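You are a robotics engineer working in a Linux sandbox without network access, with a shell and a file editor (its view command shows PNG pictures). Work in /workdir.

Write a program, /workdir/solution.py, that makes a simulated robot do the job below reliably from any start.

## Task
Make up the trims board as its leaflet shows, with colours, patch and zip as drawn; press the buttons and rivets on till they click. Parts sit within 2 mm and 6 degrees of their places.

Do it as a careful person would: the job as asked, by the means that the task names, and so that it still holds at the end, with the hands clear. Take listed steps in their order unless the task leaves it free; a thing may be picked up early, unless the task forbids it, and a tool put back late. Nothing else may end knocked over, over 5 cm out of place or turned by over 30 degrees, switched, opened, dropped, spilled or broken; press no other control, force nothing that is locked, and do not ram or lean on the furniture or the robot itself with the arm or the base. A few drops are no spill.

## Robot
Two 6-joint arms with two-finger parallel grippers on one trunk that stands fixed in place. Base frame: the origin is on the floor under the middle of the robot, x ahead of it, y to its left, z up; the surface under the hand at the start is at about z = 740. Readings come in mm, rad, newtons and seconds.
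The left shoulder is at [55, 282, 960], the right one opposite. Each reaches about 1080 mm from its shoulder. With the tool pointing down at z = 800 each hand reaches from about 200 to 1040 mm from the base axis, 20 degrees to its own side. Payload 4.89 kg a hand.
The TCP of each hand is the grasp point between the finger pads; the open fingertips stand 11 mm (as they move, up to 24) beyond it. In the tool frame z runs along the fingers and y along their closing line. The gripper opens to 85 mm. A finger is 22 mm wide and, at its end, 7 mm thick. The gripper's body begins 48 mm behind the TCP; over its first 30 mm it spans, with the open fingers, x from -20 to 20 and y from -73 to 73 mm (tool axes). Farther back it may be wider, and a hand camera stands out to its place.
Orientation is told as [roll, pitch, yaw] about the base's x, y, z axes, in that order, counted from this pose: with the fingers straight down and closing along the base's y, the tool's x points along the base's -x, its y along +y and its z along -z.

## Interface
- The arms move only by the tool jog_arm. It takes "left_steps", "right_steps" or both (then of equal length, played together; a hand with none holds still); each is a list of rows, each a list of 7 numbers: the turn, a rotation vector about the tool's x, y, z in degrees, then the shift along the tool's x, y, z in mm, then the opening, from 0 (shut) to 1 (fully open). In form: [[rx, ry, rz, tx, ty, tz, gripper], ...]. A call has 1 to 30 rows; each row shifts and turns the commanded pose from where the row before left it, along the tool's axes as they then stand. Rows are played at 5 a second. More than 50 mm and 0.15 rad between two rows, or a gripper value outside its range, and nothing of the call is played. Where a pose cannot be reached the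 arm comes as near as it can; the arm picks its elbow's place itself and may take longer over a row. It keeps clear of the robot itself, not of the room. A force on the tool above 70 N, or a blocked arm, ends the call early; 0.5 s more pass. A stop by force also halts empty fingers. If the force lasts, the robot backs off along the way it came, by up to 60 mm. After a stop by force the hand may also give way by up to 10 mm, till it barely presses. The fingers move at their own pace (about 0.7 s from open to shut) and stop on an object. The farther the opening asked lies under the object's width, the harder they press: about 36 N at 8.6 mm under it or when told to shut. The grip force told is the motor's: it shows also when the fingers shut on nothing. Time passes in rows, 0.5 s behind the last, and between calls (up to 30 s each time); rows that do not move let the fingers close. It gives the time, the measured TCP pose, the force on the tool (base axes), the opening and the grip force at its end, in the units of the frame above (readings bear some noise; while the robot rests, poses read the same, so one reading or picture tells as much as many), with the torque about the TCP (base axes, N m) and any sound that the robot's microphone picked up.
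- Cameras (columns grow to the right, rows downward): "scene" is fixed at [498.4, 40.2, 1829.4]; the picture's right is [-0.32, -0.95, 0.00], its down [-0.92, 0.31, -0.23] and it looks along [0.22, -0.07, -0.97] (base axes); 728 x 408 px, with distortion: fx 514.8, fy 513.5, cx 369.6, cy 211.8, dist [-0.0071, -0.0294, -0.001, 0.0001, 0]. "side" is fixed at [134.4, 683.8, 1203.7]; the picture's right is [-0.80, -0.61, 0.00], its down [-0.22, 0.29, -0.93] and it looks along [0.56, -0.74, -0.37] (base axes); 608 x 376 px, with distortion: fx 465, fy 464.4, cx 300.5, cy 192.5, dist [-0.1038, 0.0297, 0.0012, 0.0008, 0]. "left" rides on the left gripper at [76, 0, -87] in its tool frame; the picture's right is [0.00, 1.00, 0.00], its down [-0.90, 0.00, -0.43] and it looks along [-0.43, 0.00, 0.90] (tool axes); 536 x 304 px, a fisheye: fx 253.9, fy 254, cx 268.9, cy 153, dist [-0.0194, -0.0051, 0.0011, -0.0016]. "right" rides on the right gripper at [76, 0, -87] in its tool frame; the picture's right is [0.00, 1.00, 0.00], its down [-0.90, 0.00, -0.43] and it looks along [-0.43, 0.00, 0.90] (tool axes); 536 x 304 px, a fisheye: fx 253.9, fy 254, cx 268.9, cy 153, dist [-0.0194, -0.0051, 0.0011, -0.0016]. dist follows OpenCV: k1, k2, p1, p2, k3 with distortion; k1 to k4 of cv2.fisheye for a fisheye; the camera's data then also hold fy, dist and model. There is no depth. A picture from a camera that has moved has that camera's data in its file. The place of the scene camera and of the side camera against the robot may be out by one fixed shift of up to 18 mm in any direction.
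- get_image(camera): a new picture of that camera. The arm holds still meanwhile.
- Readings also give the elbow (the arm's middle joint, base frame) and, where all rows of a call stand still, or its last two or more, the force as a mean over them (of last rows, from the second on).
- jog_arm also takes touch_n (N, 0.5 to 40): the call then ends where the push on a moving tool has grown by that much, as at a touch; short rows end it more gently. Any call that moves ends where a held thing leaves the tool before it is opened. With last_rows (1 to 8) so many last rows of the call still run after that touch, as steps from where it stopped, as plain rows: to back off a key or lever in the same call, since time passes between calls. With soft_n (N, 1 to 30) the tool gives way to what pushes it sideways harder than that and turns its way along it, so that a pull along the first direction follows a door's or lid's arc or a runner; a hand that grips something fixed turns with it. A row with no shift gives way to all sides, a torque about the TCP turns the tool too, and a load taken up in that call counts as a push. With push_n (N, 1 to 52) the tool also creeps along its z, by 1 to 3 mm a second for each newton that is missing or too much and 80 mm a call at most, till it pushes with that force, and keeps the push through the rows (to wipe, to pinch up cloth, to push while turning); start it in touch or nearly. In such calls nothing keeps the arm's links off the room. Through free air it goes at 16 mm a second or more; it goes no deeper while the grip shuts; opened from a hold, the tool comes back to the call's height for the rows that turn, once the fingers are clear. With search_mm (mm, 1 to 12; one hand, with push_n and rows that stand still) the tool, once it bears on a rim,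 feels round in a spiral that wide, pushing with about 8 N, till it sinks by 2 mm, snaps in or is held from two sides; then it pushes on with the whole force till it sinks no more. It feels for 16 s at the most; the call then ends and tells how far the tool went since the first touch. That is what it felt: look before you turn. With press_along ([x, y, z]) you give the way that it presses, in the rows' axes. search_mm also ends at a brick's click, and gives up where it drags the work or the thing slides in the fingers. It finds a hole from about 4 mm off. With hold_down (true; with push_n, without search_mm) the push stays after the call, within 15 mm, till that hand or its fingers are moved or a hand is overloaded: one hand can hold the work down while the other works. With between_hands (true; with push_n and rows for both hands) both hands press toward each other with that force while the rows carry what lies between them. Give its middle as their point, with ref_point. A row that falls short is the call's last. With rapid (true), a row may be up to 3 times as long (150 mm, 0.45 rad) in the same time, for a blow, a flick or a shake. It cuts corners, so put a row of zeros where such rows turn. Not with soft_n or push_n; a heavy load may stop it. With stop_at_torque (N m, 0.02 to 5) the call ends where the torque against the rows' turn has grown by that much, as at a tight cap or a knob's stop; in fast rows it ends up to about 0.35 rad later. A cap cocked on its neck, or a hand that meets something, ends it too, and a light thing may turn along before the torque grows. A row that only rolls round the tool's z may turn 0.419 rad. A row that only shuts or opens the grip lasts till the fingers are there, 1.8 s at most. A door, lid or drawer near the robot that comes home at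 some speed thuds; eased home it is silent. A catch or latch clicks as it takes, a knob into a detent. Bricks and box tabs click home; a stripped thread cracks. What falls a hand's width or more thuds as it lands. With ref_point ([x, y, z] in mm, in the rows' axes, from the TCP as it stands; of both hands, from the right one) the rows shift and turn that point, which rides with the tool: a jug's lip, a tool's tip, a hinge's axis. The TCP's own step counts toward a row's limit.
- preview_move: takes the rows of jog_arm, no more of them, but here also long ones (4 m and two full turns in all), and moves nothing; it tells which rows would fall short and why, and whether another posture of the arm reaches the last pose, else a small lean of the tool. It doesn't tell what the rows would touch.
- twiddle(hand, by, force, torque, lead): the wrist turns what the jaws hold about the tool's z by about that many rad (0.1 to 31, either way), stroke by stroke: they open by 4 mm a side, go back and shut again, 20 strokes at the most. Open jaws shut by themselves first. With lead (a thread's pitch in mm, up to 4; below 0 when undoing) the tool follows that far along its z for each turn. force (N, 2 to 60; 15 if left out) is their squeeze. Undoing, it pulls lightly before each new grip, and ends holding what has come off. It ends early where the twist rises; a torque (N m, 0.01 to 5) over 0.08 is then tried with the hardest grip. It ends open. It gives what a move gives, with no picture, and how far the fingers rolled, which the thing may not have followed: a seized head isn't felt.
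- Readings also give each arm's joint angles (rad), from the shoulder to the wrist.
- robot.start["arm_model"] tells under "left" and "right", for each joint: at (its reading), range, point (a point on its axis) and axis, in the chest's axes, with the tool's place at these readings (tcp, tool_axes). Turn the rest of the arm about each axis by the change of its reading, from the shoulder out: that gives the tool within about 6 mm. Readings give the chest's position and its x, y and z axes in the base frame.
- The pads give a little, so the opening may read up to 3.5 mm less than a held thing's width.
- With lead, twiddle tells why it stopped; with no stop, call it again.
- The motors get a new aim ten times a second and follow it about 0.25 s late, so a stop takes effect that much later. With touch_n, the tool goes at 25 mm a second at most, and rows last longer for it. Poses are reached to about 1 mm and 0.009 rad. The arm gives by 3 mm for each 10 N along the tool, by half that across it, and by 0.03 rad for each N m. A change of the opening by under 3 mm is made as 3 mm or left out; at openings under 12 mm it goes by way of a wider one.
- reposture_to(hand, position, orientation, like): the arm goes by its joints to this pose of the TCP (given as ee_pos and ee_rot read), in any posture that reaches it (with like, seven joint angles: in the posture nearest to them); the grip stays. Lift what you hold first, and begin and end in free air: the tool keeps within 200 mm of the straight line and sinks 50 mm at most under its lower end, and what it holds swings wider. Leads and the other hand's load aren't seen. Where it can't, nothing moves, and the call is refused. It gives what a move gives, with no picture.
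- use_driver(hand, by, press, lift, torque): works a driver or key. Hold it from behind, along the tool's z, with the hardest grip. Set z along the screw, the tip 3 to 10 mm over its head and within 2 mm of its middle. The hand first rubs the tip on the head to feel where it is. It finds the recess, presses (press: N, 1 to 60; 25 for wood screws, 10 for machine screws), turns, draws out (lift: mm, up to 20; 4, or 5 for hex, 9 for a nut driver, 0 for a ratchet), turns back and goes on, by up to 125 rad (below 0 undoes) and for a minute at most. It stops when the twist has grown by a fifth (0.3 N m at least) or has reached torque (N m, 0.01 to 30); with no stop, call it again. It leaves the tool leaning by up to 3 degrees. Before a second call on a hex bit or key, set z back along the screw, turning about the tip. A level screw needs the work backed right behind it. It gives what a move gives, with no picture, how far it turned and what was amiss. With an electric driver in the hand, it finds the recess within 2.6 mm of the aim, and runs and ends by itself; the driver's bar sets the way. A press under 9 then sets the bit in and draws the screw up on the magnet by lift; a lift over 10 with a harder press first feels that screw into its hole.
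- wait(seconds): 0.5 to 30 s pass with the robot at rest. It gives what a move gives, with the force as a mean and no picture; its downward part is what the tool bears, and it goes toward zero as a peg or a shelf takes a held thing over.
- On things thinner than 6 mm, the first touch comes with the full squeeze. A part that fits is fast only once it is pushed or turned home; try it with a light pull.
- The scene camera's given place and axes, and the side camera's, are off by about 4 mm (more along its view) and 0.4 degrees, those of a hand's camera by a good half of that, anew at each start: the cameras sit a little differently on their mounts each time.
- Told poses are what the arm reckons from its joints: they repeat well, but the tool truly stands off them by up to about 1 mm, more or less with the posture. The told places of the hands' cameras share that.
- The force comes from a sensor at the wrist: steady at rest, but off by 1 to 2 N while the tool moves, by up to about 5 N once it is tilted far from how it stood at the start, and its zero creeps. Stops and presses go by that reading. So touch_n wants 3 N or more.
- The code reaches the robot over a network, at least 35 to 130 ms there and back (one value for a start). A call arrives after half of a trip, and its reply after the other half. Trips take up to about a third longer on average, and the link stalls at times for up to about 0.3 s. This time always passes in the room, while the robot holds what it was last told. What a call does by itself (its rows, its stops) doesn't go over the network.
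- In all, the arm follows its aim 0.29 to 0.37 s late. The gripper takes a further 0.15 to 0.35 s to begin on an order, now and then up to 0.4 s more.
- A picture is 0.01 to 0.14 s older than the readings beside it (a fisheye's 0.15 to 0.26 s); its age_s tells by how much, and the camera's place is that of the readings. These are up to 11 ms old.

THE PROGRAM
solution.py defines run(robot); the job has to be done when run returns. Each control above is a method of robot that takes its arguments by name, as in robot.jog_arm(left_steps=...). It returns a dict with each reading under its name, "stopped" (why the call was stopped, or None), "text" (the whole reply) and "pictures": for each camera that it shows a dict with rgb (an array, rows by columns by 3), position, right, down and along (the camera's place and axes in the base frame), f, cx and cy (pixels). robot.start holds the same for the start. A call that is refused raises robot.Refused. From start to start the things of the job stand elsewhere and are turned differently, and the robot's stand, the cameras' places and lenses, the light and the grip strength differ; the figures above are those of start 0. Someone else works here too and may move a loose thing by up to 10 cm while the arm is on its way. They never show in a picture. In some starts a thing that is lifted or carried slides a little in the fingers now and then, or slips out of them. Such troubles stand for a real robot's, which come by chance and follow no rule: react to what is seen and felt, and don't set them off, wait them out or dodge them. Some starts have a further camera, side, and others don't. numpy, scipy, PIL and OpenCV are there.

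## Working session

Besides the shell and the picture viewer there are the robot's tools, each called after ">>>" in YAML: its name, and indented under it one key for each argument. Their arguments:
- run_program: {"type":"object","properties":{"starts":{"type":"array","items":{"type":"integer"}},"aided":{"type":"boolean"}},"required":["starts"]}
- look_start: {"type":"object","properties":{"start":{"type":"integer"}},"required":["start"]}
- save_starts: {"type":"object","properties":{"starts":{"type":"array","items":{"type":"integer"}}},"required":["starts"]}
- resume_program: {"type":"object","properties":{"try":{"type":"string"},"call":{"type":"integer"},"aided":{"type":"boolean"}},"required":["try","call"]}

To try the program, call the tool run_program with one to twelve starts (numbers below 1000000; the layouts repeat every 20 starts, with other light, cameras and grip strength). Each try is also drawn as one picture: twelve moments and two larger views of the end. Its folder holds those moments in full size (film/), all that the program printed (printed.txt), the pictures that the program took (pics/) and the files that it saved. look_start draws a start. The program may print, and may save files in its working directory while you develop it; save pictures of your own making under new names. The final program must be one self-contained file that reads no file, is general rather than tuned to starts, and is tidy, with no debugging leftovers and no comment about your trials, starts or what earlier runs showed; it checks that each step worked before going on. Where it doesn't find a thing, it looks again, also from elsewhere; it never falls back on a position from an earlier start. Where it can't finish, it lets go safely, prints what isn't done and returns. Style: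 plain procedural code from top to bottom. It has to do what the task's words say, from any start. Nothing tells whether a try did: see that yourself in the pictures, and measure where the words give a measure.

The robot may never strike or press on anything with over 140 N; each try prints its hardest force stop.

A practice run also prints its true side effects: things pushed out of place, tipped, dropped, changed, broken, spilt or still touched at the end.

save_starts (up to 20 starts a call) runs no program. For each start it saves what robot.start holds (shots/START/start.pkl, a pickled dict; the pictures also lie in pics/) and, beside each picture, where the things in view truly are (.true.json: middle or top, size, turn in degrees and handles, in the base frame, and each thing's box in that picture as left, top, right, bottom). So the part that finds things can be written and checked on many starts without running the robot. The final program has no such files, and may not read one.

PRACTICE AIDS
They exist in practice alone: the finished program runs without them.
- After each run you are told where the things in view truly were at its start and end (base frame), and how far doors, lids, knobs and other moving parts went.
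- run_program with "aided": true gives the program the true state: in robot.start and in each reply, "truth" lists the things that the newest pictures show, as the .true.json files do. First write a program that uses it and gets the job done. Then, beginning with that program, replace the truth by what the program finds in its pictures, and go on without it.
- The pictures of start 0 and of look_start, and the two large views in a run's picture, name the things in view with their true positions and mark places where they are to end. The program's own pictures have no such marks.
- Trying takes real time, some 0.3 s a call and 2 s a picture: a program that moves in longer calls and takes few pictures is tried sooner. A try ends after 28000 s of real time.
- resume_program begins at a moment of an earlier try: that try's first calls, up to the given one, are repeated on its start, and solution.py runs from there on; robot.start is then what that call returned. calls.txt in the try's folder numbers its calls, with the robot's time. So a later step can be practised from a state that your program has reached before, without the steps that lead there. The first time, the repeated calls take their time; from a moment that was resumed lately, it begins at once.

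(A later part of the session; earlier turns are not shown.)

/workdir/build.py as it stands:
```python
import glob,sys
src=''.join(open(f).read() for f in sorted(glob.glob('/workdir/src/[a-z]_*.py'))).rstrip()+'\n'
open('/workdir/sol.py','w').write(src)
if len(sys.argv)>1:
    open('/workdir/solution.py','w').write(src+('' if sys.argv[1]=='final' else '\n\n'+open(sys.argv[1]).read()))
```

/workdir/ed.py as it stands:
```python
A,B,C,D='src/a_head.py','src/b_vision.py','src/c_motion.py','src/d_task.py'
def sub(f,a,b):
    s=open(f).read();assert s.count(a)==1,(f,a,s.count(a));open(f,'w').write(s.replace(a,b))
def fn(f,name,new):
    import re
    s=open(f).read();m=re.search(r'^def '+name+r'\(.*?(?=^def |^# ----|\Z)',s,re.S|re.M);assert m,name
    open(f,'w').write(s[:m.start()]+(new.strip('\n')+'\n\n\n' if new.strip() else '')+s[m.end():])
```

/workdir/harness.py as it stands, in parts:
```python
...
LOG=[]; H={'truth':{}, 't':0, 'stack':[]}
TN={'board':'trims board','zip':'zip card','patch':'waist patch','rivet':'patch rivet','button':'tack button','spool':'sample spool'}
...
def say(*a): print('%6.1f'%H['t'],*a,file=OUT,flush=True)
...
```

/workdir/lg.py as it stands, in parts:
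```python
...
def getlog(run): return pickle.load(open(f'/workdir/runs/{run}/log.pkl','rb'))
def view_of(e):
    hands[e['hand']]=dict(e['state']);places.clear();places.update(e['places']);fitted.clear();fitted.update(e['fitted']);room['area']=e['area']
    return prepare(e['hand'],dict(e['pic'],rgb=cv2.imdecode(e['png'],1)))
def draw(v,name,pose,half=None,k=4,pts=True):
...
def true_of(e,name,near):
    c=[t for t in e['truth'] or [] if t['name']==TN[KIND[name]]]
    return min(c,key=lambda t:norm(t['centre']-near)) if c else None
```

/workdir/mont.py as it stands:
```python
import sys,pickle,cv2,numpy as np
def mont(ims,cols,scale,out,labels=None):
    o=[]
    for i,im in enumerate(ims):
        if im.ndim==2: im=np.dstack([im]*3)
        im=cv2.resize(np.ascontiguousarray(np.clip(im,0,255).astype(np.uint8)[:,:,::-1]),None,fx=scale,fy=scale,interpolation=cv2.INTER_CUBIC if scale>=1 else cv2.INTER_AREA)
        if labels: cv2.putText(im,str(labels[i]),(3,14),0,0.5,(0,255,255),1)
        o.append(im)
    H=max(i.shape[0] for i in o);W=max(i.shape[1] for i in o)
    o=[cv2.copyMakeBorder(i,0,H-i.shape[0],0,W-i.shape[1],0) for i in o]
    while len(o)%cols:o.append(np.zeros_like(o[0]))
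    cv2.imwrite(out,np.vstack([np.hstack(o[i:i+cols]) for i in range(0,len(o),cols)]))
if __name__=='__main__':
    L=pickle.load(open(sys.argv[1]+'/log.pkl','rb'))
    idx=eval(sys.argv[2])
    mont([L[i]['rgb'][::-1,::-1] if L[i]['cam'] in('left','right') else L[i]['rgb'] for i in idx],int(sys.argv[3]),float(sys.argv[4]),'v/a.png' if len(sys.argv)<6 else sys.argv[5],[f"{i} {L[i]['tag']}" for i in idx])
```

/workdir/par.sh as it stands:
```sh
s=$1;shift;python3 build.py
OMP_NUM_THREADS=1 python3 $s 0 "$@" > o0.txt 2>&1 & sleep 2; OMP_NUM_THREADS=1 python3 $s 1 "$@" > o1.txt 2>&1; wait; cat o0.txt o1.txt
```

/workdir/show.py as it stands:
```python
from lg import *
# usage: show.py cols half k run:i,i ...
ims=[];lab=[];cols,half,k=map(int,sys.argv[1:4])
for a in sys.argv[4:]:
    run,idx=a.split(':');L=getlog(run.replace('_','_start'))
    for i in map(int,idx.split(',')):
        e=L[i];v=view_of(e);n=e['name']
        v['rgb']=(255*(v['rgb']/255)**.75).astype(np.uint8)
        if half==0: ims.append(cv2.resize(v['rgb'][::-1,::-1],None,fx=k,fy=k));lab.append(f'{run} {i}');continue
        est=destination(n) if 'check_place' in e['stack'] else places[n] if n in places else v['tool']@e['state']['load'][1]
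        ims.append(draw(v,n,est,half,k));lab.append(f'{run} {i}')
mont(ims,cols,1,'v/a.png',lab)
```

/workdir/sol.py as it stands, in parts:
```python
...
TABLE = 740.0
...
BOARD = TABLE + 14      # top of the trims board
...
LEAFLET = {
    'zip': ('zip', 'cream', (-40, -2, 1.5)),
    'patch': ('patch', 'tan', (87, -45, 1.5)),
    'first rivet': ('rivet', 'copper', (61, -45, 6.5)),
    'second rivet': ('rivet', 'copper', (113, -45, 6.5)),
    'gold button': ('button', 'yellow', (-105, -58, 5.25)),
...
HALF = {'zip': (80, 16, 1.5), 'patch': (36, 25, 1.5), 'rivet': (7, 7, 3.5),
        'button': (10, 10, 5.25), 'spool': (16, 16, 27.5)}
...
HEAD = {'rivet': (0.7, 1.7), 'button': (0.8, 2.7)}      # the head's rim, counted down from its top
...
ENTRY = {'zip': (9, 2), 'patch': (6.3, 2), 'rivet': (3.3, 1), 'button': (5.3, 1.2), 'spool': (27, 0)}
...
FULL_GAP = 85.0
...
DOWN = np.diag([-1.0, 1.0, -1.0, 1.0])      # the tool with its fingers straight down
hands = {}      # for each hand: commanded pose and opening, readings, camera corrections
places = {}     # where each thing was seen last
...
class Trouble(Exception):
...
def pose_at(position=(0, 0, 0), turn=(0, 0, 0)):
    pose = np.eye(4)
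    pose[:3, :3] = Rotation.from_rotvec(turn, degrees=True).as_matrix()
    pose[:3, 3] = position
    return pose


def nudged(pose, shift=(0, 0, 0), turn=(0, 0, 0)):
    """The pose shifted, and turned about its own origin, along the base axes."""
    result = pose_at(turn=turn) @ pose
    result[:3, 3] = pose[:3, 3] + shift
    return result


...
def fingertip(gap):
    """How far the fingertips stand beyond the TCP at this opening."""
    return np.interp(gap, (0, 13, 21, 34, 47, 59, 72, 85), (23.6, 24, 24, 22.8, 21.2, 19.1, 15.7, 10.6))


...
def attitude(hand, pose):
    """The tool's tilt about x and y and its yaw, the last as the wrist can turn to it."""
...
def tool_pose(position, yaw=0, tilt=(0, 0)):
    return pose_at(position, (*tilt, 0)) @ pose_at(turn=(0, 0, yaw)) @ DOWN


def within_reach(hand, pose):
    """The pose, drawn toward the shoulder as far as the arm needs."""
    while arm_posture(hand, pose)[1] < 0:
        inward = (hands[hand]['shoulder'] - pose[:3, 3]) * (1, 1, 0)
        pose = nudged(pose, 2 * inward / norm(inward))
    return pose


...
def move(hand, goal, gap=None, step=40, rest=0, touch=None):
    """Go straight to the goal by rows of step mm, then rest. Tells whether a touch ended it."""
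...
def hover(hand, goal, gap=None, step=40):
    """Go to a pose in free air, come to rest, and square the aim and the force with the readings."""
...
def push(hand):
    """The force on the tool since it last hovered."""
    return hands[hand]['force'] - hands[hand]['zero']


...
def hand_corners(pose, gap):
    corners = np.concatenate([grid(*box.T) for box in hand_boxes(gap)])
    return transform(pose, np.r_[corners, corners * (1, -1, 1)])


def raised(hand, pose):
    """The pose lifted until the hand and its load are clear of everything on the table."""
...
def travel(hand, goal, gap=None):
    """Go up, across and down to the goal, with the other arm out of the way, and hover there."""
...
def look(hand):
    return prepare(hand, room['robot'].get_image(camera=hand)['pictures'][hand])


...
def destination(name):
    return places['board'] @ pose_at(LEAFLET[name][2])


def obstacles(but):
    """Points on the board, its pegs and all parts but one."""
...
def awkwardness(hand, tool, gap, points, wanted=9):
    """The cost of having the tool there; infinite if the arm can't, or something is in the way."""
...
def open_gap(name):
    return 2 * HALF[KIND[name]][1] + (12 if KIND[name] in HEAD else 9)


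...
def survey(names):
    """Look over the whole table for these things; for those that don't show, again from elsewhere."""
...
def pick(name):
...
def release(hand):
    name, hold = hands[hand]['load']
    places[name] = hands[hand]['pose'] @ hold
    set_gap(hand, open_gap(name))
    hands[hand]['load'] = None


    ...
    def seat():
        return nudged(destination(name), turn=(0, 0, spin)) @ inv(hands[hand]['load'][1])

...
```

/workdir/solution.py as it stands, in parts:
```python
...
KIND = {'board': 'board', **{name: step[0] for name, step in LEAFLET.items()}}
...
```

```bash
cd /workdir && awk '$0 ~ /41[0-9]\./' runs/011_start0/calls.txt | cut -c1-150 | head; head -3 runs/011_start0/calls.txt | cut -c1-200; ls runs/011_start0 runs/011_start0/pics | head -20; du -sh runs/011_start0; df -h . | tail -1
```

```text
251 411.5 s jog_arm
252 413.6 s jog_arm
253 413.7 s get_image
254 414.8 s jog_arm
255 418.5 s jog_arm
1 2.5 s jog_arm
2 2.5 s get_image
3 5.1 s jog_arm
runs/011_start0:
calls.txt
dev.txt
film
film.png
log.pkl
pics
printed.txt
solution.py

runs/011_start0/pics:
000_left.json
000_left.png
000_right.json
000_right.png
000_scene.json
000_scene.png
000_side.json
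000_side.png
002_left.json
36M	runs/011_start0
/dev/vda        252G  2.4G   79G   3% /
```

```bash
cd /workdir && cat > h_spools.py <<'EOF'
_fit=fit
def fit(name):
    if KIND[name] in ('spool',): _fit(name)
EOF
python3 - <<'EOF'
s=open('build.py').read().replace("open(sys.argv[1]).read()","'\\n'.join(open(a).read() for a in sys.argv[1:])");open('build.py','w').write(s)
EOF
python3 build.py harness.py h_spools.py; tail -5 solution.py
```

```text
    say('END cpu %.0f'%time.process_time(),'pics',len(LOG),sorted(set(LEAFLET)-fitted));pickle.dump(LOG,open('log.pkl','wb'))

_fit=fit
def fit(name):
    if KIND[name] in ('spool',): _fit(name)
```

>>> run_program:
  starts: [0,3,17]
  aided: true

```text
start 0: the program ran to its end; ended at 70 s after 37 calls; force stops 0; side effects: none; picture: runs/012_start0/film.png
truly, at the start (base frame, mm): trims board middle [654.0, -29.0, 761.0], turned 92.0 degrees; sample spool middle [778.0, -370.0, 775.0], turned 149.0 degrees; sample spool middle [671.0, -209.0, 775.0], turned 98.0 degrees; sample spool middle [639.0, -368.0, 755.0], turned 90.0 degrees; waist patch middle [676.0, 242.0, 758.0], turned -106.0 degrees; zip card middle [723.0, -291.0, 761.0], turned -86.0 degrees; tack button middle [774.0, 240.0, 761.0], turned -106.0 degrees; tack button middle [801.0, 337.0, 761.0], turned -106.0 degrees; tack button middle [761.0, 192.0, 761.0], turned -106.0 degrees; tack button middle [788.0, 288.0, 761.0], turned -106.0 degrees; patch rivet middle [710.0, 362.0, 759.0], turned -106.0 degrees; patch rivet middle [698.0, 319.0, 759.0], turned -106.0 degrees; button board middle [728.0, 279.0, 749.0], turned -106.0 degrees; spool board middle [768.0, -288.0, 750.0], turned -86.0 degrees
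truly, at the end (base frame, mm): trims board middle [654.0, -29.0, 761.0], turned 92.0 degrees; sample spool middle [783.0, -285.0, 775.0], turned 147.0 degrees; sample spool middle [671.0, -209.0, 775.0], turned 98.0 degrees; sample spool middle [639.0, -368.0, 755.0], turned 90.0 degrees; waist patch middle [676.0, 242.0, 758.0], turned -106.0 degrees; zip card middle [723.0, -291.0, 761.0], turned -86.0 degrees; tack button middle [774.0, 240.0, 761.0], turned -106.0 degrees; tack button middle [801.0, 337.0, 761.0], turned -106.0 degrees; tack button middle [761.0, 192.0, 761.0], turned -106.0 degrees; tack button middle [788.0, 288.0, 761.0], turned -106.0 degrees; patch rivet middle [710.0, 362.0, 759.0], turned -106.0 degrees; patch rivet middle [698.0, 319.0, 759.0], turned -106.0 degrees; button board middle [728.0, 279.0, 749.0], turned -106.0 degrees; spool board middle [768.0, -288.0, 750.0], turned -86.0 degrees
Stopped: the yellow spool is not where it was.
Not done: zip, patch, first rivet, second rivet, gold button, silver button, black button, red button, yellow spool, white spool, green spool

start 3: the program ran to its end; ended at 204 s after 98 calls; force stops 0; side effects: tr thread0 is still touched; picture: runs/012_start3/film.png
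truly, at the start (base frame, mm): trims board middle [690.0, -95.0, 761.0], turned 3.0 degrees; sample spool middle [843.0, -272.0, 755.0], turned -34.0 degrees; sample spool middle [864.0, -375.0, 775.0], turned 53.0 degrees; sample spool middle [829.0, -449.0, 775.0], turned 122.0 degrees; waist patch middle [749.0, 85.0, 758.0], turned -79.0 degrees; zip card middle [723.0, -359.0, 761.0], turned -128.0 degrees; tack button middle [837.0, 129.0, 761.0], turned -79.0 degrees; tack button middle [817.0, 227.0, 761.0], turned -79.0 degrees; tack button middle [847.0, 80.0, 761.0], turned -79.0 degrees; tack button middle [827.0, 178.0, 761.0], turned -79.0 degrees; patch rivet middle [724.0, 208.0, 759.0], turned -79.0 degrees; patch rivet middle [733.0, 164.0, 759.0], turned -79.0 degrees; spool board middle [759.0, -387.0, 750.0], turned -128.0 degrees; button board middle [778.0, 142.0, 749.0], turned -79.0 degrees
truly, at the end (base frame, mm): trims board middle [690.0, -95.0, 761.0], turned 3.0 degrees; sample spool middle [478.0, -480.0, 998.0], turned 38.0 degrees; sample spool middle [864.0, -375.0, 775.0], turned 53.0 degrees; sample spool middle [829.0, -449.0, 775.0], turned 122.0 degrees; waist patch middle [749.0, 85.0, 758.0], turned -79.0 degrees; zip card middle [723.0, -359.0, 761.0], turned -128.0 degrees; tack button middle [837.0, 129.0, 761.0], turned -79.0 degrees; tack button middle [817.0, 227.0, 761.0], turned -79.0 degrees; tack button middle [847.0, 80.0, 761.0], turned -79.0 degrees; tack button middle [827.0, 178.0, 761.0], turned -79.0 degrees; patch rivet middle [724.0, 208.0, 759.0], turned -79.0 degrees; patch rivet middle [733.0, 164.0, 759.0], turned -79.0 degrees; spool board middle [759.0, -387.0, 750.0], turned -128.0 degrees
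Stopped: the board does not keep still.
Not done: zip, patch, first rivet, second rivet, gold button, silver button, black button, red button, yellow spool, white spool, green spool

start 17: the program ran to its end; ended at 161 s after 73 calls; force stops 0; side effects: none; picture: runs/012_start17/film.png
truly, at the start (base frame, mm): trims board middle [803.0, 32.0, 761.0], turned -166.0 degrees; sample spool middle [879.0, -396.0, 755.0], turned 165.0 degrees; sample spool middle [949.0, -112.0, 755.0], turned -4.0 degrees; sample spool middle [898.0, -223.0, 775.0], turned 131.0 degrees; waist patch middle [778.0, 254.0, 758.0], turned -100.0 degrees; zip card middle [799.0, -237.0, 761.0], turned -99.0 degrees; tack button middle [876.0, 263.0, 761.0], turned -100.0 degrees; tack button middle [893.0, 361.0, 761.0], turned -100.0 degrees; tack button middle [868.0, 213.0, 761.0], turned -100.0 degrees; tack button middle [885.0, 312.0, 761.0], turned -100.0 degrees; patch rivet middle [799.0, 377.0, 759.0], turned -100.0 degrees; patch rivet middle [792.0, 332.0, 759.0], turned -100.0 degrees; spool board middle [844.0, -244.0, 750.0], turned -99.0 degrees; button board middle [826.0, 296.0, 749.0], turned -100.0 degrees
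truly, at the end (base frame, mm): trims board middle [803.0, 32.0, 761.0], turned -166.0 degrees; sample spool middle [912.0, 2.0, 781.0], turned -73.0 degrees; sample spool middle [949.0, -112.0, 755.0], turned -4.0 degrees; sample spool middle [898.0, -223.0, 775.0], turned 131.0 degrees; waist patch middle [778.0, 254.0, 758.0], turned -100.0 degrees; zip card middle [799.0, -237.0, 761.0], turned -99.0 degrees; tack button middle [876.0, 263.0, 761.0], turned -100.0 degrees; tack button middle [893.0, 361.0, 761.0], turned -100.0 degrees; tack button middle [868.0, 213.0, 761.0], turned -100.0 degrees; tack button middle [885.0, 312.0, 761.0], turned -100.0 degrees; patch rivet middle [799.0, 377.0, 759.0], turned -100.0 degrees; patch rivet middle [792.0, 332.0, 759.0], turned -100.0 degrees
Stopped: the white spool is not where it was.
Not done: zip, patch, first rivet, second rivet, gold button, silver button, black button, red button, white spool, green spool
```

```bash
cd /workdir; for s in 0 3 17; do echo "--- $s"; grep -v "press z\|  board\|calibrated\|cone" runs/012_start$s/dev.txt | cut -c1-150; done
```

```text
--- 0
  54.5 survey pic 13 []
  54.5 == yellow spool
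  65.5    new place sample spool [783.0, -285.0, 775.0] 147.0 0
  65.5 TROUBLE approach the yellow spool is not where it was pic 15
  69.5 END cpu 11 pics 16 ['black button', 'first rivet', 'gold button', 'green spool', 'patch', 'red button', 'second rivet', 'silver button', 'white
--- 3
  57.4 survey pic 13 []
  57.4 == yellow spool
  73.8   approach pic 15 right [ 20.81 -13.85  56.36] sh 0.90 true-est [-0.54  0.36 -0.3 ] z 755.0 tilt 90
  82.1   picked gap 31.9
  91.5   load pic 16 slip [-0.22  0.35  0.43] [-0.09 -0.01 -0.04] sh 0.83 true-est [-0.05 -0.23 -0.26] z 888.0 tilt 180
  95.3     ['stand_up', 'move'] ['stopped in row 3 (right hand): the force on the tool changed by as much as was asked; the commanded ']
 105.5    new place sample spool [549.0, -247.0, 755.0] 161.0 90
 111.0   approach pic 18 right [23.75 -7.81 71.81] sh 0.89 true-est [-0.07  0.8  -0.3 ] z 755.0 tilt 90
 119.1   picked gap 31.9
 125.8   load pic 19 slip [ 0.06  0.2  -0.13] [ 0.03 -0.01  0.01] sh 0.80 true-est [-0.1   0.67 -0.67] z 855.0 tilt 180
 142.9 survey pic 23 []
 152.9   load pic 24 slip [-0.04  0.14  0.08] [ 0.04 -0.01  0.02] sh 0.24 true-est [-0.03  0.42 -0.1 ] z 857.0 tilt 180
 170.8 survey pic 28 []
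 180.7   load pic 29 slip [ 0.01 -0.07 -0.01] [ 0.17 -0.02  0.07] sh 0.82 true-est [ 0.11  0.47 -0.8 ] z 856.0 tilt 180
 197.8 survey pic 33 []
 197.8 TROUBLE line_up the board does not keep still pic 33
 204.0 END cpu 23 pics 34 ['black button', 'first rivet', 'gold button', 'green spool', 'patch', 'red button', 'second rivet', 'silver button', 'white
--- 17
  58.8 survey pic 13 []
  58.8 == yellow spool
  80.6    new place tension knob [955.0, -328.0, 447.0] -90.0 0
  80.6    new place knob board [910.0, -250.0, 437.0] -90.0 0
  80.6   approach pic 15 right [24.09 -6.68 74.5 ] sh 0.98 true-est [ 0.49  1.14 -0.3 ] z 755.0 tilt 90
  88.5   picked gap 32.0
  98.3   load pic 16 slip [ 0.18 -0.02 -0.39] [-0.02  0.02 -0.01] sh 0.26 true-est [ 0.4   0.09 -0.65] z 886.0 tilt 0
 104.4     ['stand_up', 'move'] ['stopped in row 11 (right hand): the force on the tool changed by as much as was asked; the commanded']
 114.8    new place sample spool [606.0, -190.0, 767.0] 31.0 0
 118.1   approach pic 18 right [ 0. 16.  0.] sh 0.94 true-est [ 0.89 -0.46 -0.5 ] z 767.0 tilt 0
 125.6   picked gap 31.2
 131.7   load pic 19 slip [ 0.46  0.01 -0.12] [-0.01 -0.   -0.02] sh 0.83 true-est [-0.2   0.66 -0.28] z 857.0 tilt 0
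 134.5   load pic 20 slip [-0.06 -0.01  0.01] [-0.02 -0.02 -0.02] sh 0.85 true-est [-0.61  0.3  -0.19] z 821.0 tilt 0
 143.9   thread True err [0.35 0.55 0.39] [ 0.44 -0.21  0.4 ] F [0.3 0.3 2.6]
 147.4    new place sample spool [912.0, 2.0, 781.0] -73.0 0
 147.4   check pic 21 [0.53 0.12 0.15] [0. 0. 0.] sh 0.93 true-est [-0.43  1.05 -0.5 ] z 781.0 tilt 0
 147.4 == white spool
 155.3 TROUBLE approach the white spool is not where it was pic 22
 161.4 END cpu 23 pics 23 ['black button', 'first rivet', 'gold button', 'green spool', 'patch', 'red button', 'second rivet', 'silver button', 'white
```

```bash
cd /workdir && rm -f v/a.png; python3 show.py 2 0 1 012_3:15,16,17,19 012_17:16,22
```

```text
(no output)
```

View /workdir/v/a.png

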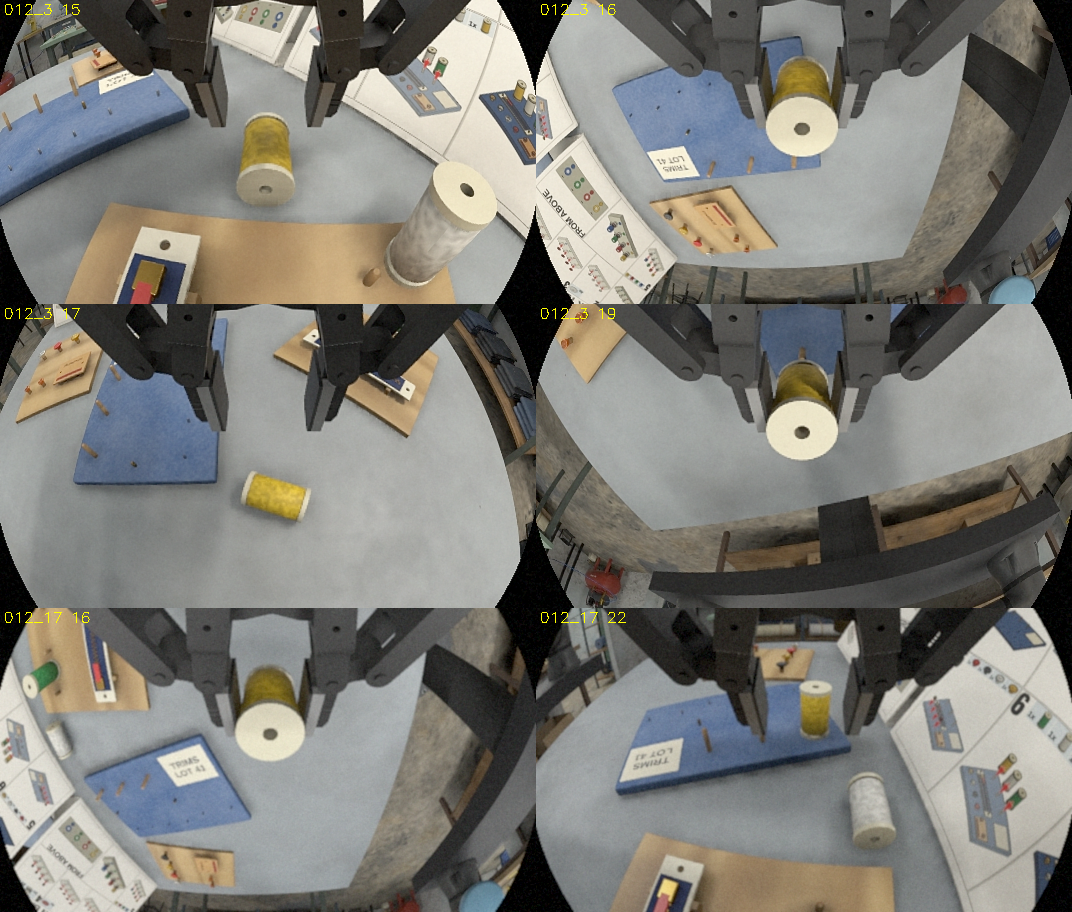

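```bash
cd /workdir && cat > h_drop.py <<'EOF'
rng=np.random.default_rng(1)
def fit(name):
    global rng
    if KIND[name]=='spool': return
    H['name']=name;H['go']=1;say('==',name)
    rng=np.random.default_rng(int(abs(places[name][0,3])*100))
    src=places[name].copy();hand,flip=pick(name)
    a=raised(hand,hands[hand]['aim']);move(hand,a)
    d=(destination(name)[:3,3]-src[:3,3])*(1,1,0);f=rng.uniform(.1,.9)
    move(hand,within_reach(hand,nudged(a,d*max(0,f-40/norm(d)))))
    move(hand,within_reach(hand,nudged(a,d*f+40*d/norm(d))),gap=open_gap(name),step=20,rest=8)
    hands[hand]['load']=None
    c=src[:3,3]+d*f;before=set(H['truth']);H['stack'].append('wide')
    for dy in (0,90):
        travel(hand,tool_pose((c[0]+20,c[1]+dy,TABLE+220)),FULL_GAP);look(hand)
    H['stack'].pop()
    new=[k for k in H['truth'] if k not in before and k[0]==TN[KIND[name]]]
    if not new or new[-1][1][2]<730: say('lost');return
    p=np.array(new[-1][1]);say('fell from',c[:2],'to',p,H['truth'][new[-1]]);H['stack'].append('inspect')
    for z in (850,800):
        for yaw in (-100,0,100):
            t=tool_pose((p[0],p[1],z),yaw)@pose_at((0 if z>820 else -15,0,0))
            if awkwardness(hand,t,FULL_GAP,obstacles(name))<5:
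                travel(hand,t,FULL_GAP);look(hand);LOG[-1]['target']=H['truth'][new[-1]]
    H['stack'].pop()
    if name=='red button':
        H['stack'].append('last');old=dict(places);survey(['board']);H['stack'].pop()
EOF
python3 build.py harness.py h_drop.py
```

```text
(no output)
```

>>> run_program:
  starts: [6,7,8,9]
  aided: true

```text
start 6: the program ran to its end; ended at 525 s after 303 calls; force stops 0; side effects: none; picture: runs/013_start6/film.png
truly, at the start (base frame, mm): trims board middle [755.0, 71.0, 761.0], turned 7.0 degrees; sample spool middle [884.0, -246.0, 775.0], turned 4.0 degrees; sample spool middle [800.0, -153.0, 775.0], turned -55.0 degrees; sample spool middle [807.0, -235.0, 775.0], turned -115.0 degrees; waist patch middle [786.0, 326.0, 758.0], turned -82.0 degrees; zip card middle [752.0, -233.0, 761.0], turned -69.0 degrees; tack button middle [877.0, 364.0, 761.0], turned -82.0 degrees; tack button middle [863.0, 463.0, 761.0], turned -82.0 degrees; tack button middle [884.0, 314.0, 761.0], turned -82.0 degrees; tack button middle [870.0, 413.0, 761.0], turned -82.0 degrees; patch rivet middle [769.0, 449.0, 759.0], turned -82.0 degrees; patch rivet middle [775.0, 405.0, 759.0], turned -82.0 degrees; button board middle [819.0, 381.0, 749.0], turned -82.0 degrees; spool board middle [794.0, -217.0, 750.0], turned -69.0 degrees
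truly, at the end (base frame, mm): trims board middle [755.0, 71.0, 761.0], turned 7.0 degrees; sample spool middle [884.0, -246.0, 775.0], turned 4.0 degrees; sample spool middle [800.0, -153.0, 775.0], turned -55.0 degrees; sample spool middle [807.0, -235.0, 775.0], turned -115.0 degrees; waist patch middle [808.0, 208.0, 741.0], turned -82.0 degrees; zip card middle [737.0, -134.0, 755.0], turned -69.0 degrees; tack button middle [805.0, 193.0, 748.0], turned 167.0 degrees; tack button middle [767.0, 226.0, 745.0], turned -73.0 degrees; tack button middle [841.0, 193.0, 747.0], turned 93.0 degrees; tack button middle [832.0, 167.0, 759.0], turned 108.0 degrees; patch rivet middle [845.0, 156.0, 757.0], turned 85.0 degrees; patch rivet middle [805.0, 150.0, 757.0], turned -69.0 degrees
Not done: zip, patch, first rivet, second rivet, gold button, silver button, black button, red button, yellow spool, white spool, green spool

start 7: the program ran to its end; ended at 523 s after 283 calls; force stops 0; side effects: none; picture: runs/013_start7/film.png
truly, at the start (base frame, mm): trims board middle [708.0, -64.0, 761.0], turned -13.0 degrees; sample spool middle [865.0, -492.0, 755.0], turned 4.0 degrees; sample spool middle [871.0, -369.0, 775.0], turned -176.0 degrees; sample spool middle [760.0, -218.0, 755.0], turned 166.0 degrees; waist patch middle [778.0, 138.0, 758.0], turned -94.0 degrees; zip card middle [785.0, -350.0, 761.0], turned -90.0 degrees; tack button middle [875.0, 156.0, 761.0], turned -94.0 degrees; tack button middle [882.0, 256.0, 761.0], turned -94.0 degrees; tack button middle [871.0, 106.0, 761.0], turned -94.0 degrees; tack button middle [878.0, 206.0, 761.0], turned -94.0 degrees; patch rivet middle [787.0, 262.0, 759.0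], turned -94.0 degrees; patch rivet middle [784.0, 217.0, 759.0], turned -94.0 degrees; spool board middle [830.0, -350.0, 750.0], turned -90.0 degrees; button board middle [821.0, 185.0, 749.0], turned -94.0 degrees
truly, at the end (base frame, mm): 
Not done: zip, patch, first rivet, second rivet, gold button, silver button, black button, red button, yellow spool, white spool, green spool

start 8: the program ran to its end; ended at 537 s after 307 calls; force stops 0; side effects: none; picture: runs/013_start8/film.png
truly, at the start (base frame, mm): trims board middle [721.0, -77.0, 761.0], turned 171.0 degrees; sample spool middle [861.0, -444.0, 775.0], turned 104.0 degrees; sample spool middle [918.0, -287.0, 767.0], turned 48.0 degrees; sample spool middle [809.0, -422.0, 775.0], turned 111.0 degrees; waist patch middle [793.0, 113.0, 758.0], turned -83.0 degrees; zip card middle [762.0, -438.0, 761.0], turned -83.0 degrees; tack button middle [885.0, 148.0, 761.0], turned -83.0 degrees; tack button middle [874.0, 248.0, 761.0], turned -83.0 degrees; tack button middle [891.0, 99.0, 761.0], turned -83.0 degrees; tack button middle [879.0, 198.0, 761.0], turned -83.0 degrees; patch rivet middle [779.0, 237.0, 759.0], turned -83.0 degrees; patch rivet middle [784.0, 192.0, 759.0], turned -83.0 degrees; button board middle [827.0, 167.0, 749.0], turned -83.0 degrees; spool board middle [806.0, -432.0, 750.0], turned -83.0 degrees
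truly, at the end (base frame, mm): trims board middle [721.0, -77.0, 761.0], turned 171.0 degrees; sample spool middle [861.0, -444.0, 775.0], turned 104.0 degrees; sample spool middle [918.0, -287.0, 767.0], turned 48.0 degrees; sample spool middle [809.0, -422.0, 775.0], turned 111.0 degrees; waist patch middle [690.0, 35.0, 751.0], turned -97.0 degrees; zip card middle [761.0, -224.0, 753.0], turned -78.0 degrees; tack button middle [875.0, 139.0, 753.0], turned 70.0 degrees; tack button middle [827.0, 86.0, 753.0], turned -67.0 degrees; tack button middle [795.0, 16.0, 745.0], turned -67.0 degrees; tack button middle [823.0, 105.0, 753.0], turned -63.0 degrees; patch rivet middle [721.0, 145.0, 743.0], turned -55.0 degrees; patch rivet middle [774.0, 171.0, 751.0], turned -65.0 degrees; spool board middle [806.0, -432.0, 750.0], turned -83.0 degrees
Not done: zip, patch, first rivet, second rivet, gold button, silver button, black button, red button, yellow spool, white spool, green spool

start 9: the program ran to its end; ended at 568 s after 307 calls; force stops 0; side effects: none; picture: runs/013_start9/film.png
truly, at the start (base frame, mm): trims board middle [693.0, -138.0, 761.0], turned -95.0 degrees; sample spool middle [635.0, -443.0, 755.0], turned 88.0 degrees; sample spool middle [831.0, -362.0, 775.0], turned -93.0 degrees; sample spool middle [689.0, -338.0, 775.0], turned 107.0 degrees; waist patch middle [729.0, 83.0, 758.0], turned -80.0 degrees; zip card middle [732.0, -421.0, 761.0], turned -93.0 degrees; tack button middle [818.0, 125.0, 761.0], turned -80.0 degrees; tack button middle [800.0, 223.0, 761.0], turned -80.0 degrees; tack button middle [827.0, 76.0, 761.0], turned -80.0 degrees; tack button middle [809.0, 174.0, 761.0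], turned -80.0 degrees; patch rivet middle [707.0, 206.0, 759.0], turned -80.0 degrees; patch rivet middle [715.0, 162.0, 759.0], turned -80.0 degrees; button board middle [759.0, 140.0, 749.0], turned -80.0 degrees; spool board middle [777.0, -424.0, 750.0], turned -93.0 degrees; tension bar leaflet middle [1004.0, 95.0, 873.0], turned -90.0 degrees
truly, at the end (base frame, mm): trims board middle [693.0, -138.0, 761.0], turned -95.0 degrees; sample spool middle [635.0, -443.0, 755.0], turned 88.0 degrees; sample spool middle [831.0, -362.0, 775.0], turned -93.0 degrees; sample spool middle [688.0, -340.0, 775.0], turned 106.0 degrees; waist patch middle [688.0, -53.0, 761.0], turned -76.0 degrees; zip card middle [722.0, -251.0, 758.0], turned -83.0 degrees; tack button middle [685.0, 7.0, 745.0], turned -74.0 degrees; tack button middle [714.0, 94.0, 762.0], turned 122.0 degrees; tack button middle [532.0, -122.0, 745.0], turned -41.0 degrees; tack button middle [779.0, 141.0, 753.0], turned 59.0 degrees; patch rivet middle [699.0, 150.0, 751.0], turned -77.0 degrees; patch rivet middle [689.0, 32.0, 751.0], turned -75.0 degrees; spool board middle [777.0, -424.0, 750.0], turned -93.0 degrees
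Not done: zip, patch, first rivet, second rivet, gold button, silver button, black button, red button, yellow spool, white spool, green spool
```

```bash
cd /workdir; for s in 6 7 8 9; do echo "--- $s"; grep "fell\|lost\|TROUBLE\|survey\|heard\|Error" runs/013_start$s/dev.txt | sed "s/'centre.*'yaw'/yaw/; s/{'name'://" | cut -c1-150; done
```

```text
--- 6
  54.1 survey pic 13 []
  82.9 fell from [ 737.9  -119.12] to [ 737. -134.  755.]  'zip card', yaw: -69.0, 'tilt': 8, 'foot_top_z': [740.0, 771.0]}
 128.8     ['move'] ['heard: thud']
 134.2 fell from [814.3  194.75] to [808. 209. 741.]  'waist patch', yaw: -82.0, 'tilt': 0, 'foot_top_z': [740.0, 743.0]}
 190.0 fell from [809.08 131.83] to [806. 150. 757.]  'patch rivet', yaw: -69.0, 'tilt': 0, 'foot_top_z': [754.0, 761.0]}
 246.3 fell from [845.59 147.87] to [841. 156. 757.]  'patch rivet', yaw: 84.0, 'tilt': 180, 'foot_top_z': [754.0, 761.0]}
 298.1     ['move'] ['heard: thud']
 301.9 fell from [775.26 192.84] to [811. 190. 748.]  'tack button', yaw: 151.0, 'tilt': 180, 'foot_top_z': [743.0, 754.0]}
 358.4 fell from [769.29 196.35] to [767. 226. 745.]  'tack button', yaw: -73.0, 'tilt': 0, 'foot_top_z': [740.0, 750.0]}
 413.8 fell from [818.8  174.47] to [841. 193. 747.]  'tack button', yaw: 93.0, 'tilt': 23, 'foot_top_z': [737.0, 757.0]}
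 470.0 fell from [807.76 126.59] to [832. 167. 759.]  'tack button', yaw: 108.0, 'tilt': 180, 'foot_top_z': [754.0, 764.0]}
 519.4 survey pic 96 []
--- 7
  56.8 survey pic 13 []
  96.1 fell from [ 765.05 -299.77] to [ 777. -333.  761.]  'zip card', yaw: -90.0, 'tilt': 0, 'foot_top_z': [757.0, 766.0]}
 160.0 fell from [779.18 109.81] to [793.  86. 749.]  'waist patch', yaw: -147.0, 'tilt': 11, 'foot_top_z': [740.0, 759.0]}
 215.5     ['move'] ['heard: thud']
 219.7 fell from [767.39   6.69] to [781.  65. 750.]  'patch rivet', yaw: 101.0, 'tilt': 11, 'foot_top_z': [745.0, 755.0]}
 278.5 fell from [793.24 147.99] to [800. 186. 751.]  'patch rivet', yaw: -107.0, 'tilt': 0, 'foot_top_z': [748.0, 755.0]}
 338.9 fell from [672.59 -25.93] to [673. -40. 759.]  'tack button', yaw: 53.0, 'tilt': 180, 'foot_top_z': [754.0, 764.0]}
 399.3 fell from [746.55  57.88] to [743.  48. 745.]  'tack button', yaw: 28.0, 'tilt': 180, 'foot_top_z': [740.0, 750.0]}
 458.4 fell from [816.18  44.17] to [847. 107. 753.]  'tack button', yaw: -83.0, 'tilt': 0, 'foot_top_z': [748.0, 758.0]}
 514.0     ['move'] ['heard: thud']
 518.2 lost
--- 8
  53.7 survey pic 13 ['white spool off 13']
  86.3 fell from [ 760.38 -186.17] to [ 761. -224.  753.]  'zip card', yaw: -78.0, 'tilt': 6, 'foot_top_z': [740.0, 766.0]}
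 147.2 fell from [672.44   7.79] to [690.  35. 751.]  'waist patch', yaw: -97.0, 'tilt': 15, 'foot_top_z': [740.0, 762.0]}
 202.9 fell from [769.89 167.3 ] to [774. 171. 751.]  'patch rivet', yaw: -65.0, 'tilt': 0, 'foot_top_z': [748.0, 755.0]}
 255.1     ['move'] ['heard: thud']
 259.2 fell from [702.7  119.87] to [721. 145. 743.]  'patch rivet', yaw: -55.0, 'tilt': 0, 'foot_top_z': [740.0, 747.0]}
 314.5 fell from [871.43 103.39] to [875. 139. 753.]  'tack button', yaw: 70.0, 'tilt': 180, 'foot_top_z': [748.0, 758.0]}
 370.9 fell from [818.65  62.99] to [827.  86. 753.]  'tack button', yaw: -66.0, 'tilt': 0, 'foot_top_z': [748.0, 758.0]}
 422.6     ['move'] ['heard: thud']
 426.5 fell from [782.85   5.75] to [795.  16. 745.]  'tack button', yaw: -67.0, 'tilt': 0, 'foot_top_z': [740.0, 750.0]}
 481.9 fell from [807.82 108.85] to [823. 105. 753.]  'tack button', yaw: -63.0, 'tilt': 0, 'foot_top_z': [748.0, 758.0]}
 531.0 survey pic 97 []
--- 9
  56.1 survey pic 13 []
  88.8 fell from [ 709.23 -223.29] to [ 722. -251.  758.]  'zip card', yaw: -83.0, 'tilt': 0, 'foot_top_z': [754.0, 763.0]}
 153.8 fell from [680.19 -84.02] to [688. -53. 761.]  'waist patch', yaw: -76.0, 'tilt': 12, 'foot_top_z': [754.0, 767.0]}
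 213.3 fell from [684.02  11.12] to [689.  32. 751.]  'patch rivet', yaw: -75.0, 'tilt': 0, 'foot_top_z': [748.0, 755.0]}
 272.7 fell from [694.31 126.91] to [699. 150. 751.]  'patch rivet', yaw: -77.0, 'tilt': 0, 'foot_top_z': [748.0, 755.0]}
 332.4 fell from [670.41  -5.12] to [685.   7. 745.]  'tack button', yaw: -74.0, 'tilt': 0, 'foot_top_z': [740.0, 750.0]}
 392.0 fell from [709.57  56.76] to [714.  94. 762.]  'tack button', yaw: 122.0, 'tilt': 180, 'foot_top_z': [757.0, 767.0]}
 452.2 fell from [661.1  -87.77] to [ 532. -122.  745.]  'tack button', yaw: -41.0, 'tilt': 180, 'foot_top_z': [740.0, 750.0]}
 511.1 fell from [758.43  79.97] to [779. 141. 753.]  'tack button', yaw: 59.0, 'tilt': 180, 'foot_top_z': [748.0, 758.0]}
 563.0 survey pic 97 []
```

```bash
cd /workdir && rm -f v/a.png; cat > t.py <<'EOF'
from lg import *
ims=[];lab=[]
for s in (6,7,8,9):
    L=getlog(f'013_start{s}')
    for n in LEAFLET:
        E=[(i,e) for i,e in enumerate(L) if e.get('target') and e['name']==n and KIND[n] in HEAD and e['target']['tilt']>5]
        for i,e in E[1:2]+E[-2:-1]:
            v=view_of(e);t=true_of(e,n,np.array(e['target']['centre']));v['rgb']=(255*(v['rgb']/255)**.8).astype(np.uint8)
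            ims.append(draw(v,n,pose_at(t['centre']),26,4,False));lab.append(f"{s}:{i} t{t['tilt']}")
mont(ims,6,1,'v/a.png',lab)
EOF
python3 t.py
```

```text
(no output)
```

View /workdir/v/a.png

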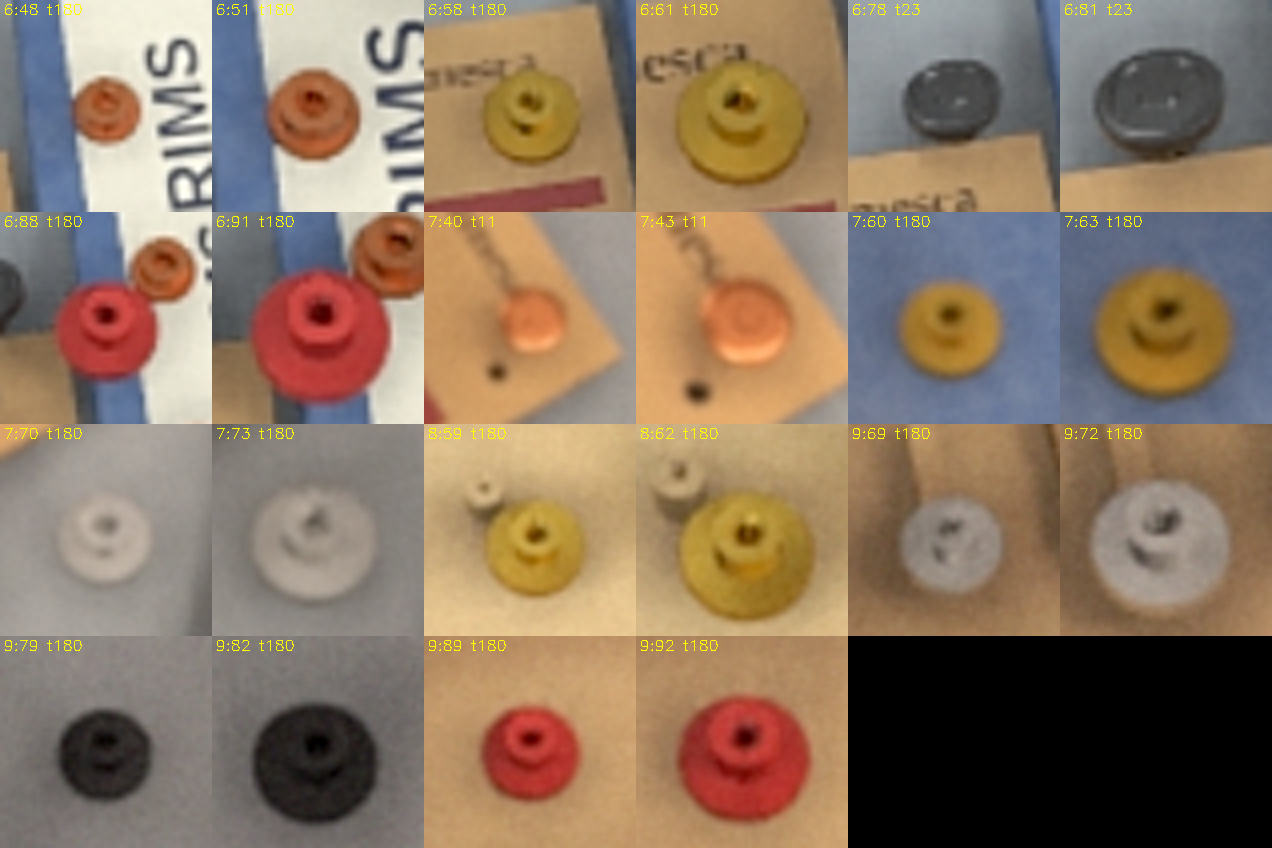

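```bash
cd /workdir && python3 - <<'EOF'
from ed import *
fn(D,'thread_on','''
def thread_on(hand, name, seat):
    """Lower the held part over its pins, feeling round for them if need be. Tells whether it went on."""
    kind, state = KIND[name], hands[hand]
    entry, stop = ENTRY[kind]
    stop = max(stop, BOARD + 0.5 - hand_corners(seat, state['gap'])[:, 2].min())
    hover(hand, nudged(seat, (0, 0, entry + 7)), step=4)
    for x, y in ((0, 0), (1.3, 0), (-1.3, 0), (2.6, 0), (-2.6, 0), (0, 1.3), (0, -1.3)):
        tried = nudged(seat, (seat[:3, :2] @ (x, y)) * (1, 1, 0))
        hover(hand, nudged(tried, (0, 0, entry + 3)), step=2)
        if kind in HEAD:
            move(hand, nudged(tried, (0, 0, stop - 3)), step=1, rest=1)
            if state['pose'][2, 3] - seat[2, 3] < stop + 1.3:
                return True
        else:
            move(hand, nudged(tried, (0, 0, entry - 2.5)), step=1, rest=1)
            if push(hand)[2] < 2.5:
                move(hand, nudged(tried, (0, 0, stop - (kind == 'spool'))), step=2, touch=6)
                return state['pose'][2, 3] - seat[2, 3] < stop + 3
        move(hand, nudged(tried, (0, 0, entry + 4)), step=3)
    return False
''')
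EOF
cat > h_mech.py <<'EOF'
_fit=fit;_lu=line_up;_mv=move
ERR={'zip':(2,0),'patch':(-2.2,0),'first rivet':(2.2,0),'gold button':(-2.2,0),'silver button':(3.2,0),'yellow spool':(2.2,0),'white spool':(-1.3,0),'green spool':(0,1.8)}
def line_up(hand,name,flip):
    s=_lu(hand,name,flip);return s@pose_at((*ERR.get(name,(0,0)),0))
def move(hand,goal,*a,**k):
    r=_mv(hand,goal,*a,**k)
    if H['stack'][-1:]==['thread_on'] and k.get('rest')==1: say('    try z %.1f'%(hands[hand]['pose'][2,3]-goal[2,3]),push(hand)@goal[:3,:3])
    return r
def fit(name):
    if name in ERR: return _fit(name)
    H['name']=name;say('==',name);hand='left'
    th={'second rivet':70,'black button':75,'red button':55}[name]
    sol_holds=globals()['holds']
    globals()['holds']=lambda n,p:[(0,pose_at((8*np.sin(np.radians(24)),0,fingertip(20)-4),(0,24,0))@DOWN@pose_at((0,0,-HALF[KIND[n]][2]+1.6)))]
    hand,flip=pick(name);globals()['holds']=sol_holds;hold=hands[hand]['load'][1]
    P=min([pose_at((560,100+th*3,TABLE+HALF[KIND[name]][0]),(0,s*th,0)) for s in(1,-1)],key=lambda P:(P@inv(hold))[2,2])
    tool=P@inv(hold);low=hand_corners(tool,20)[:,2].min();say('lean',attitude(hand,tool),'low',low)
    tool=nudged(tool,(0,0,max(0,TABLE-low)))
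    travel(hand,nudged(tool,(0,0,10)));move(hand,nudged(tool,(0,0,-3)),step=1,touch=4);say('touch at',hands[hand]['pose'][2,3]-tool[2,3])
    release(hand);move(hand,nudged(tool,(0,0,40)));places.pop(name)
    for yaw in(-90,0,90): travel(hand,tool_pose((*P[:2,3],800),yaw),FULL_GAP);look(hand)
EOF
python3 build.py harness.py h_mech.py
```

```text
(no output)
```

>>> run_program:
  starts: [5,1]
  aided: true

```text
start 5: the program ran to its end; ended at 549 s after 338 calls; force stops 0; side effects: none; picture: runs/014_start5/film.png
truly, at the start (base frame, mm): trims board middle [760.0, -32.0, 761.0], turned -151.0 degrees; sample spool middle [862.0, -345.0, 775.0], turned -91.0 degrees; sample spool middle [914.0, -242.0, 775.0], turned -93.0 degrees; sample spool middle [911.0, -307.0, 775.0], turned -93.0 degrees; waist patch middle [817.0, 190.0, 758.0], turned -92.0 degrees; zip card middle [816.0, -302.0, 761.0], turned -93.0 degrees; tack button middle [913.0, 212.0, 761.0], turned -92.0 degrees; tack button middle [916.0, 312.0, 761.0], turned -92.0 degrees; tack button middle [912.0, 163.0, 761.0], turned -92.0 degrees; tack button middle [914.0, 262.0, 761.0], turned -92.0 degrees; patch rivet middle [821.0, 315.0, 759.0], turned -92.0 degrees; patch rivet middle [820.0, 270.0, 759.0], turned -92.0 degrees; button board middle [859.0, 239.0, 749.0], turned -92.0 degrees; spool board middle [861.0, -304.0, 750.0], turned -93.0 degrees
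truly, at the end (base frame, mm): trims board middle [760.0, -33.0, 761.0], turned -150.0 degrees; sample spool middle [872.0, -34.0, 781.0], turned -90.0 degrees; sample spool middle [823.0, -63.0, 781.0], turned -115.0 degrees; sample spool middle [773.0, -91.0, 781.0], turned -154.0 degrees; waist patch middle [661.0, -36.0, 755.0], turned -151.0 degrees; zip card middle [793.0, -12.0, 758.0], turned -150.0 degrees; tack button middle [822.0, 70.0, 759.0], turned -42.0 degrees; tack button middle [786.0, 49.0, 759.0], turned -22.0 degrees; tack button middle [551.0, 325.0, 745.0], turned -108.0 degrees; tack button middle [560.0, 268.0, 747.0], turned -92.0 degrees; patch rivet middle [561.0, 309.0, 746.0], turned -87.0 degrees; patch rivet middle [684.0, -24.0, 761.0], turned 20.0 degrees
Not done: second rivet, black button, red button

start 1: the program ran to its end; ended at 601 s after 354 calls; force stops 0; side effects: none; picture: runs/014_start1/film.png
truly, at the start (base frame, mm): trims board middle [800.0, -133.0, 761.0], turned 152.0 degrees; sample spool middle [899.0, -493.0, 775.0], turned 139.0 degrees; sample spool middle [941.0, -368.0, 775.0], turned 141.0 degrees; sample spool middle [782.0, -450.0, 775.0], turned 46.0 degrees; waist patch middle [831.0, 107.0, 758.0], turned -91.0 degrees; zip card middle [832.0, -412.0, 761.0], turned -88.0 degrees; tack button middle [926.0, 130.0, 761.0], turned -91.0 degrees; tack button middle [928.0, 230.0, 761.0], turned -91.0 degrees; tack button middle [925.0, 80.0, 761.0], turned -91.0 degrees; tack button middle [927.0, 180.0, 761.0], turned -91.0 degrees; patch rivet middle [833.0, 232.0, 759.0], turned -91.0 degrees; patch rivet middle [832.0, 187.0, 759.0], turned -91.0 degrees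; button board middle [872.0, 156.0, 749.0], turned -91.0 degrees; spool board middle [877.0, -411.0, 750.0], turned -88.0 degrees
truly, at the end (base frame, mm): trims board middle [799.0, -136.0, 761.0], turned 152.0 degrees; sample spool middle [860.0, -231.0, 781.0], turned 92.0 degrees; sample spool middle [808.0, -205.0, 781.0], turned 64.0 degrees; sample spool middle [757.0, -179.0, 781.0], turned -102.0 degrees; waist patch middle [744.0, -55.0, 755.0], turned 152.0 degrees; zip card middle [836.0, -152.0, 758.0], turned 153.0 degrees; tack button middle [919.0, -133.0, 759.0], turned -48.0 degrees; tack button middle [882.0, -114.0, 759.0], turned -58.0 degrees; tack button middle [551.0, 326.0, 745.0], turned -109.0 degrees; tack button middle [560.0, 267.0, 747.0], turned -92.0 degrees; patch rivet middle [554.0, 310.0, 743.0], turned -93.0 degrees; patch rivet middle [766.0, -68.0, 761.0], turned 12.0 degrees
Not done: second rivet, black button, red button
```

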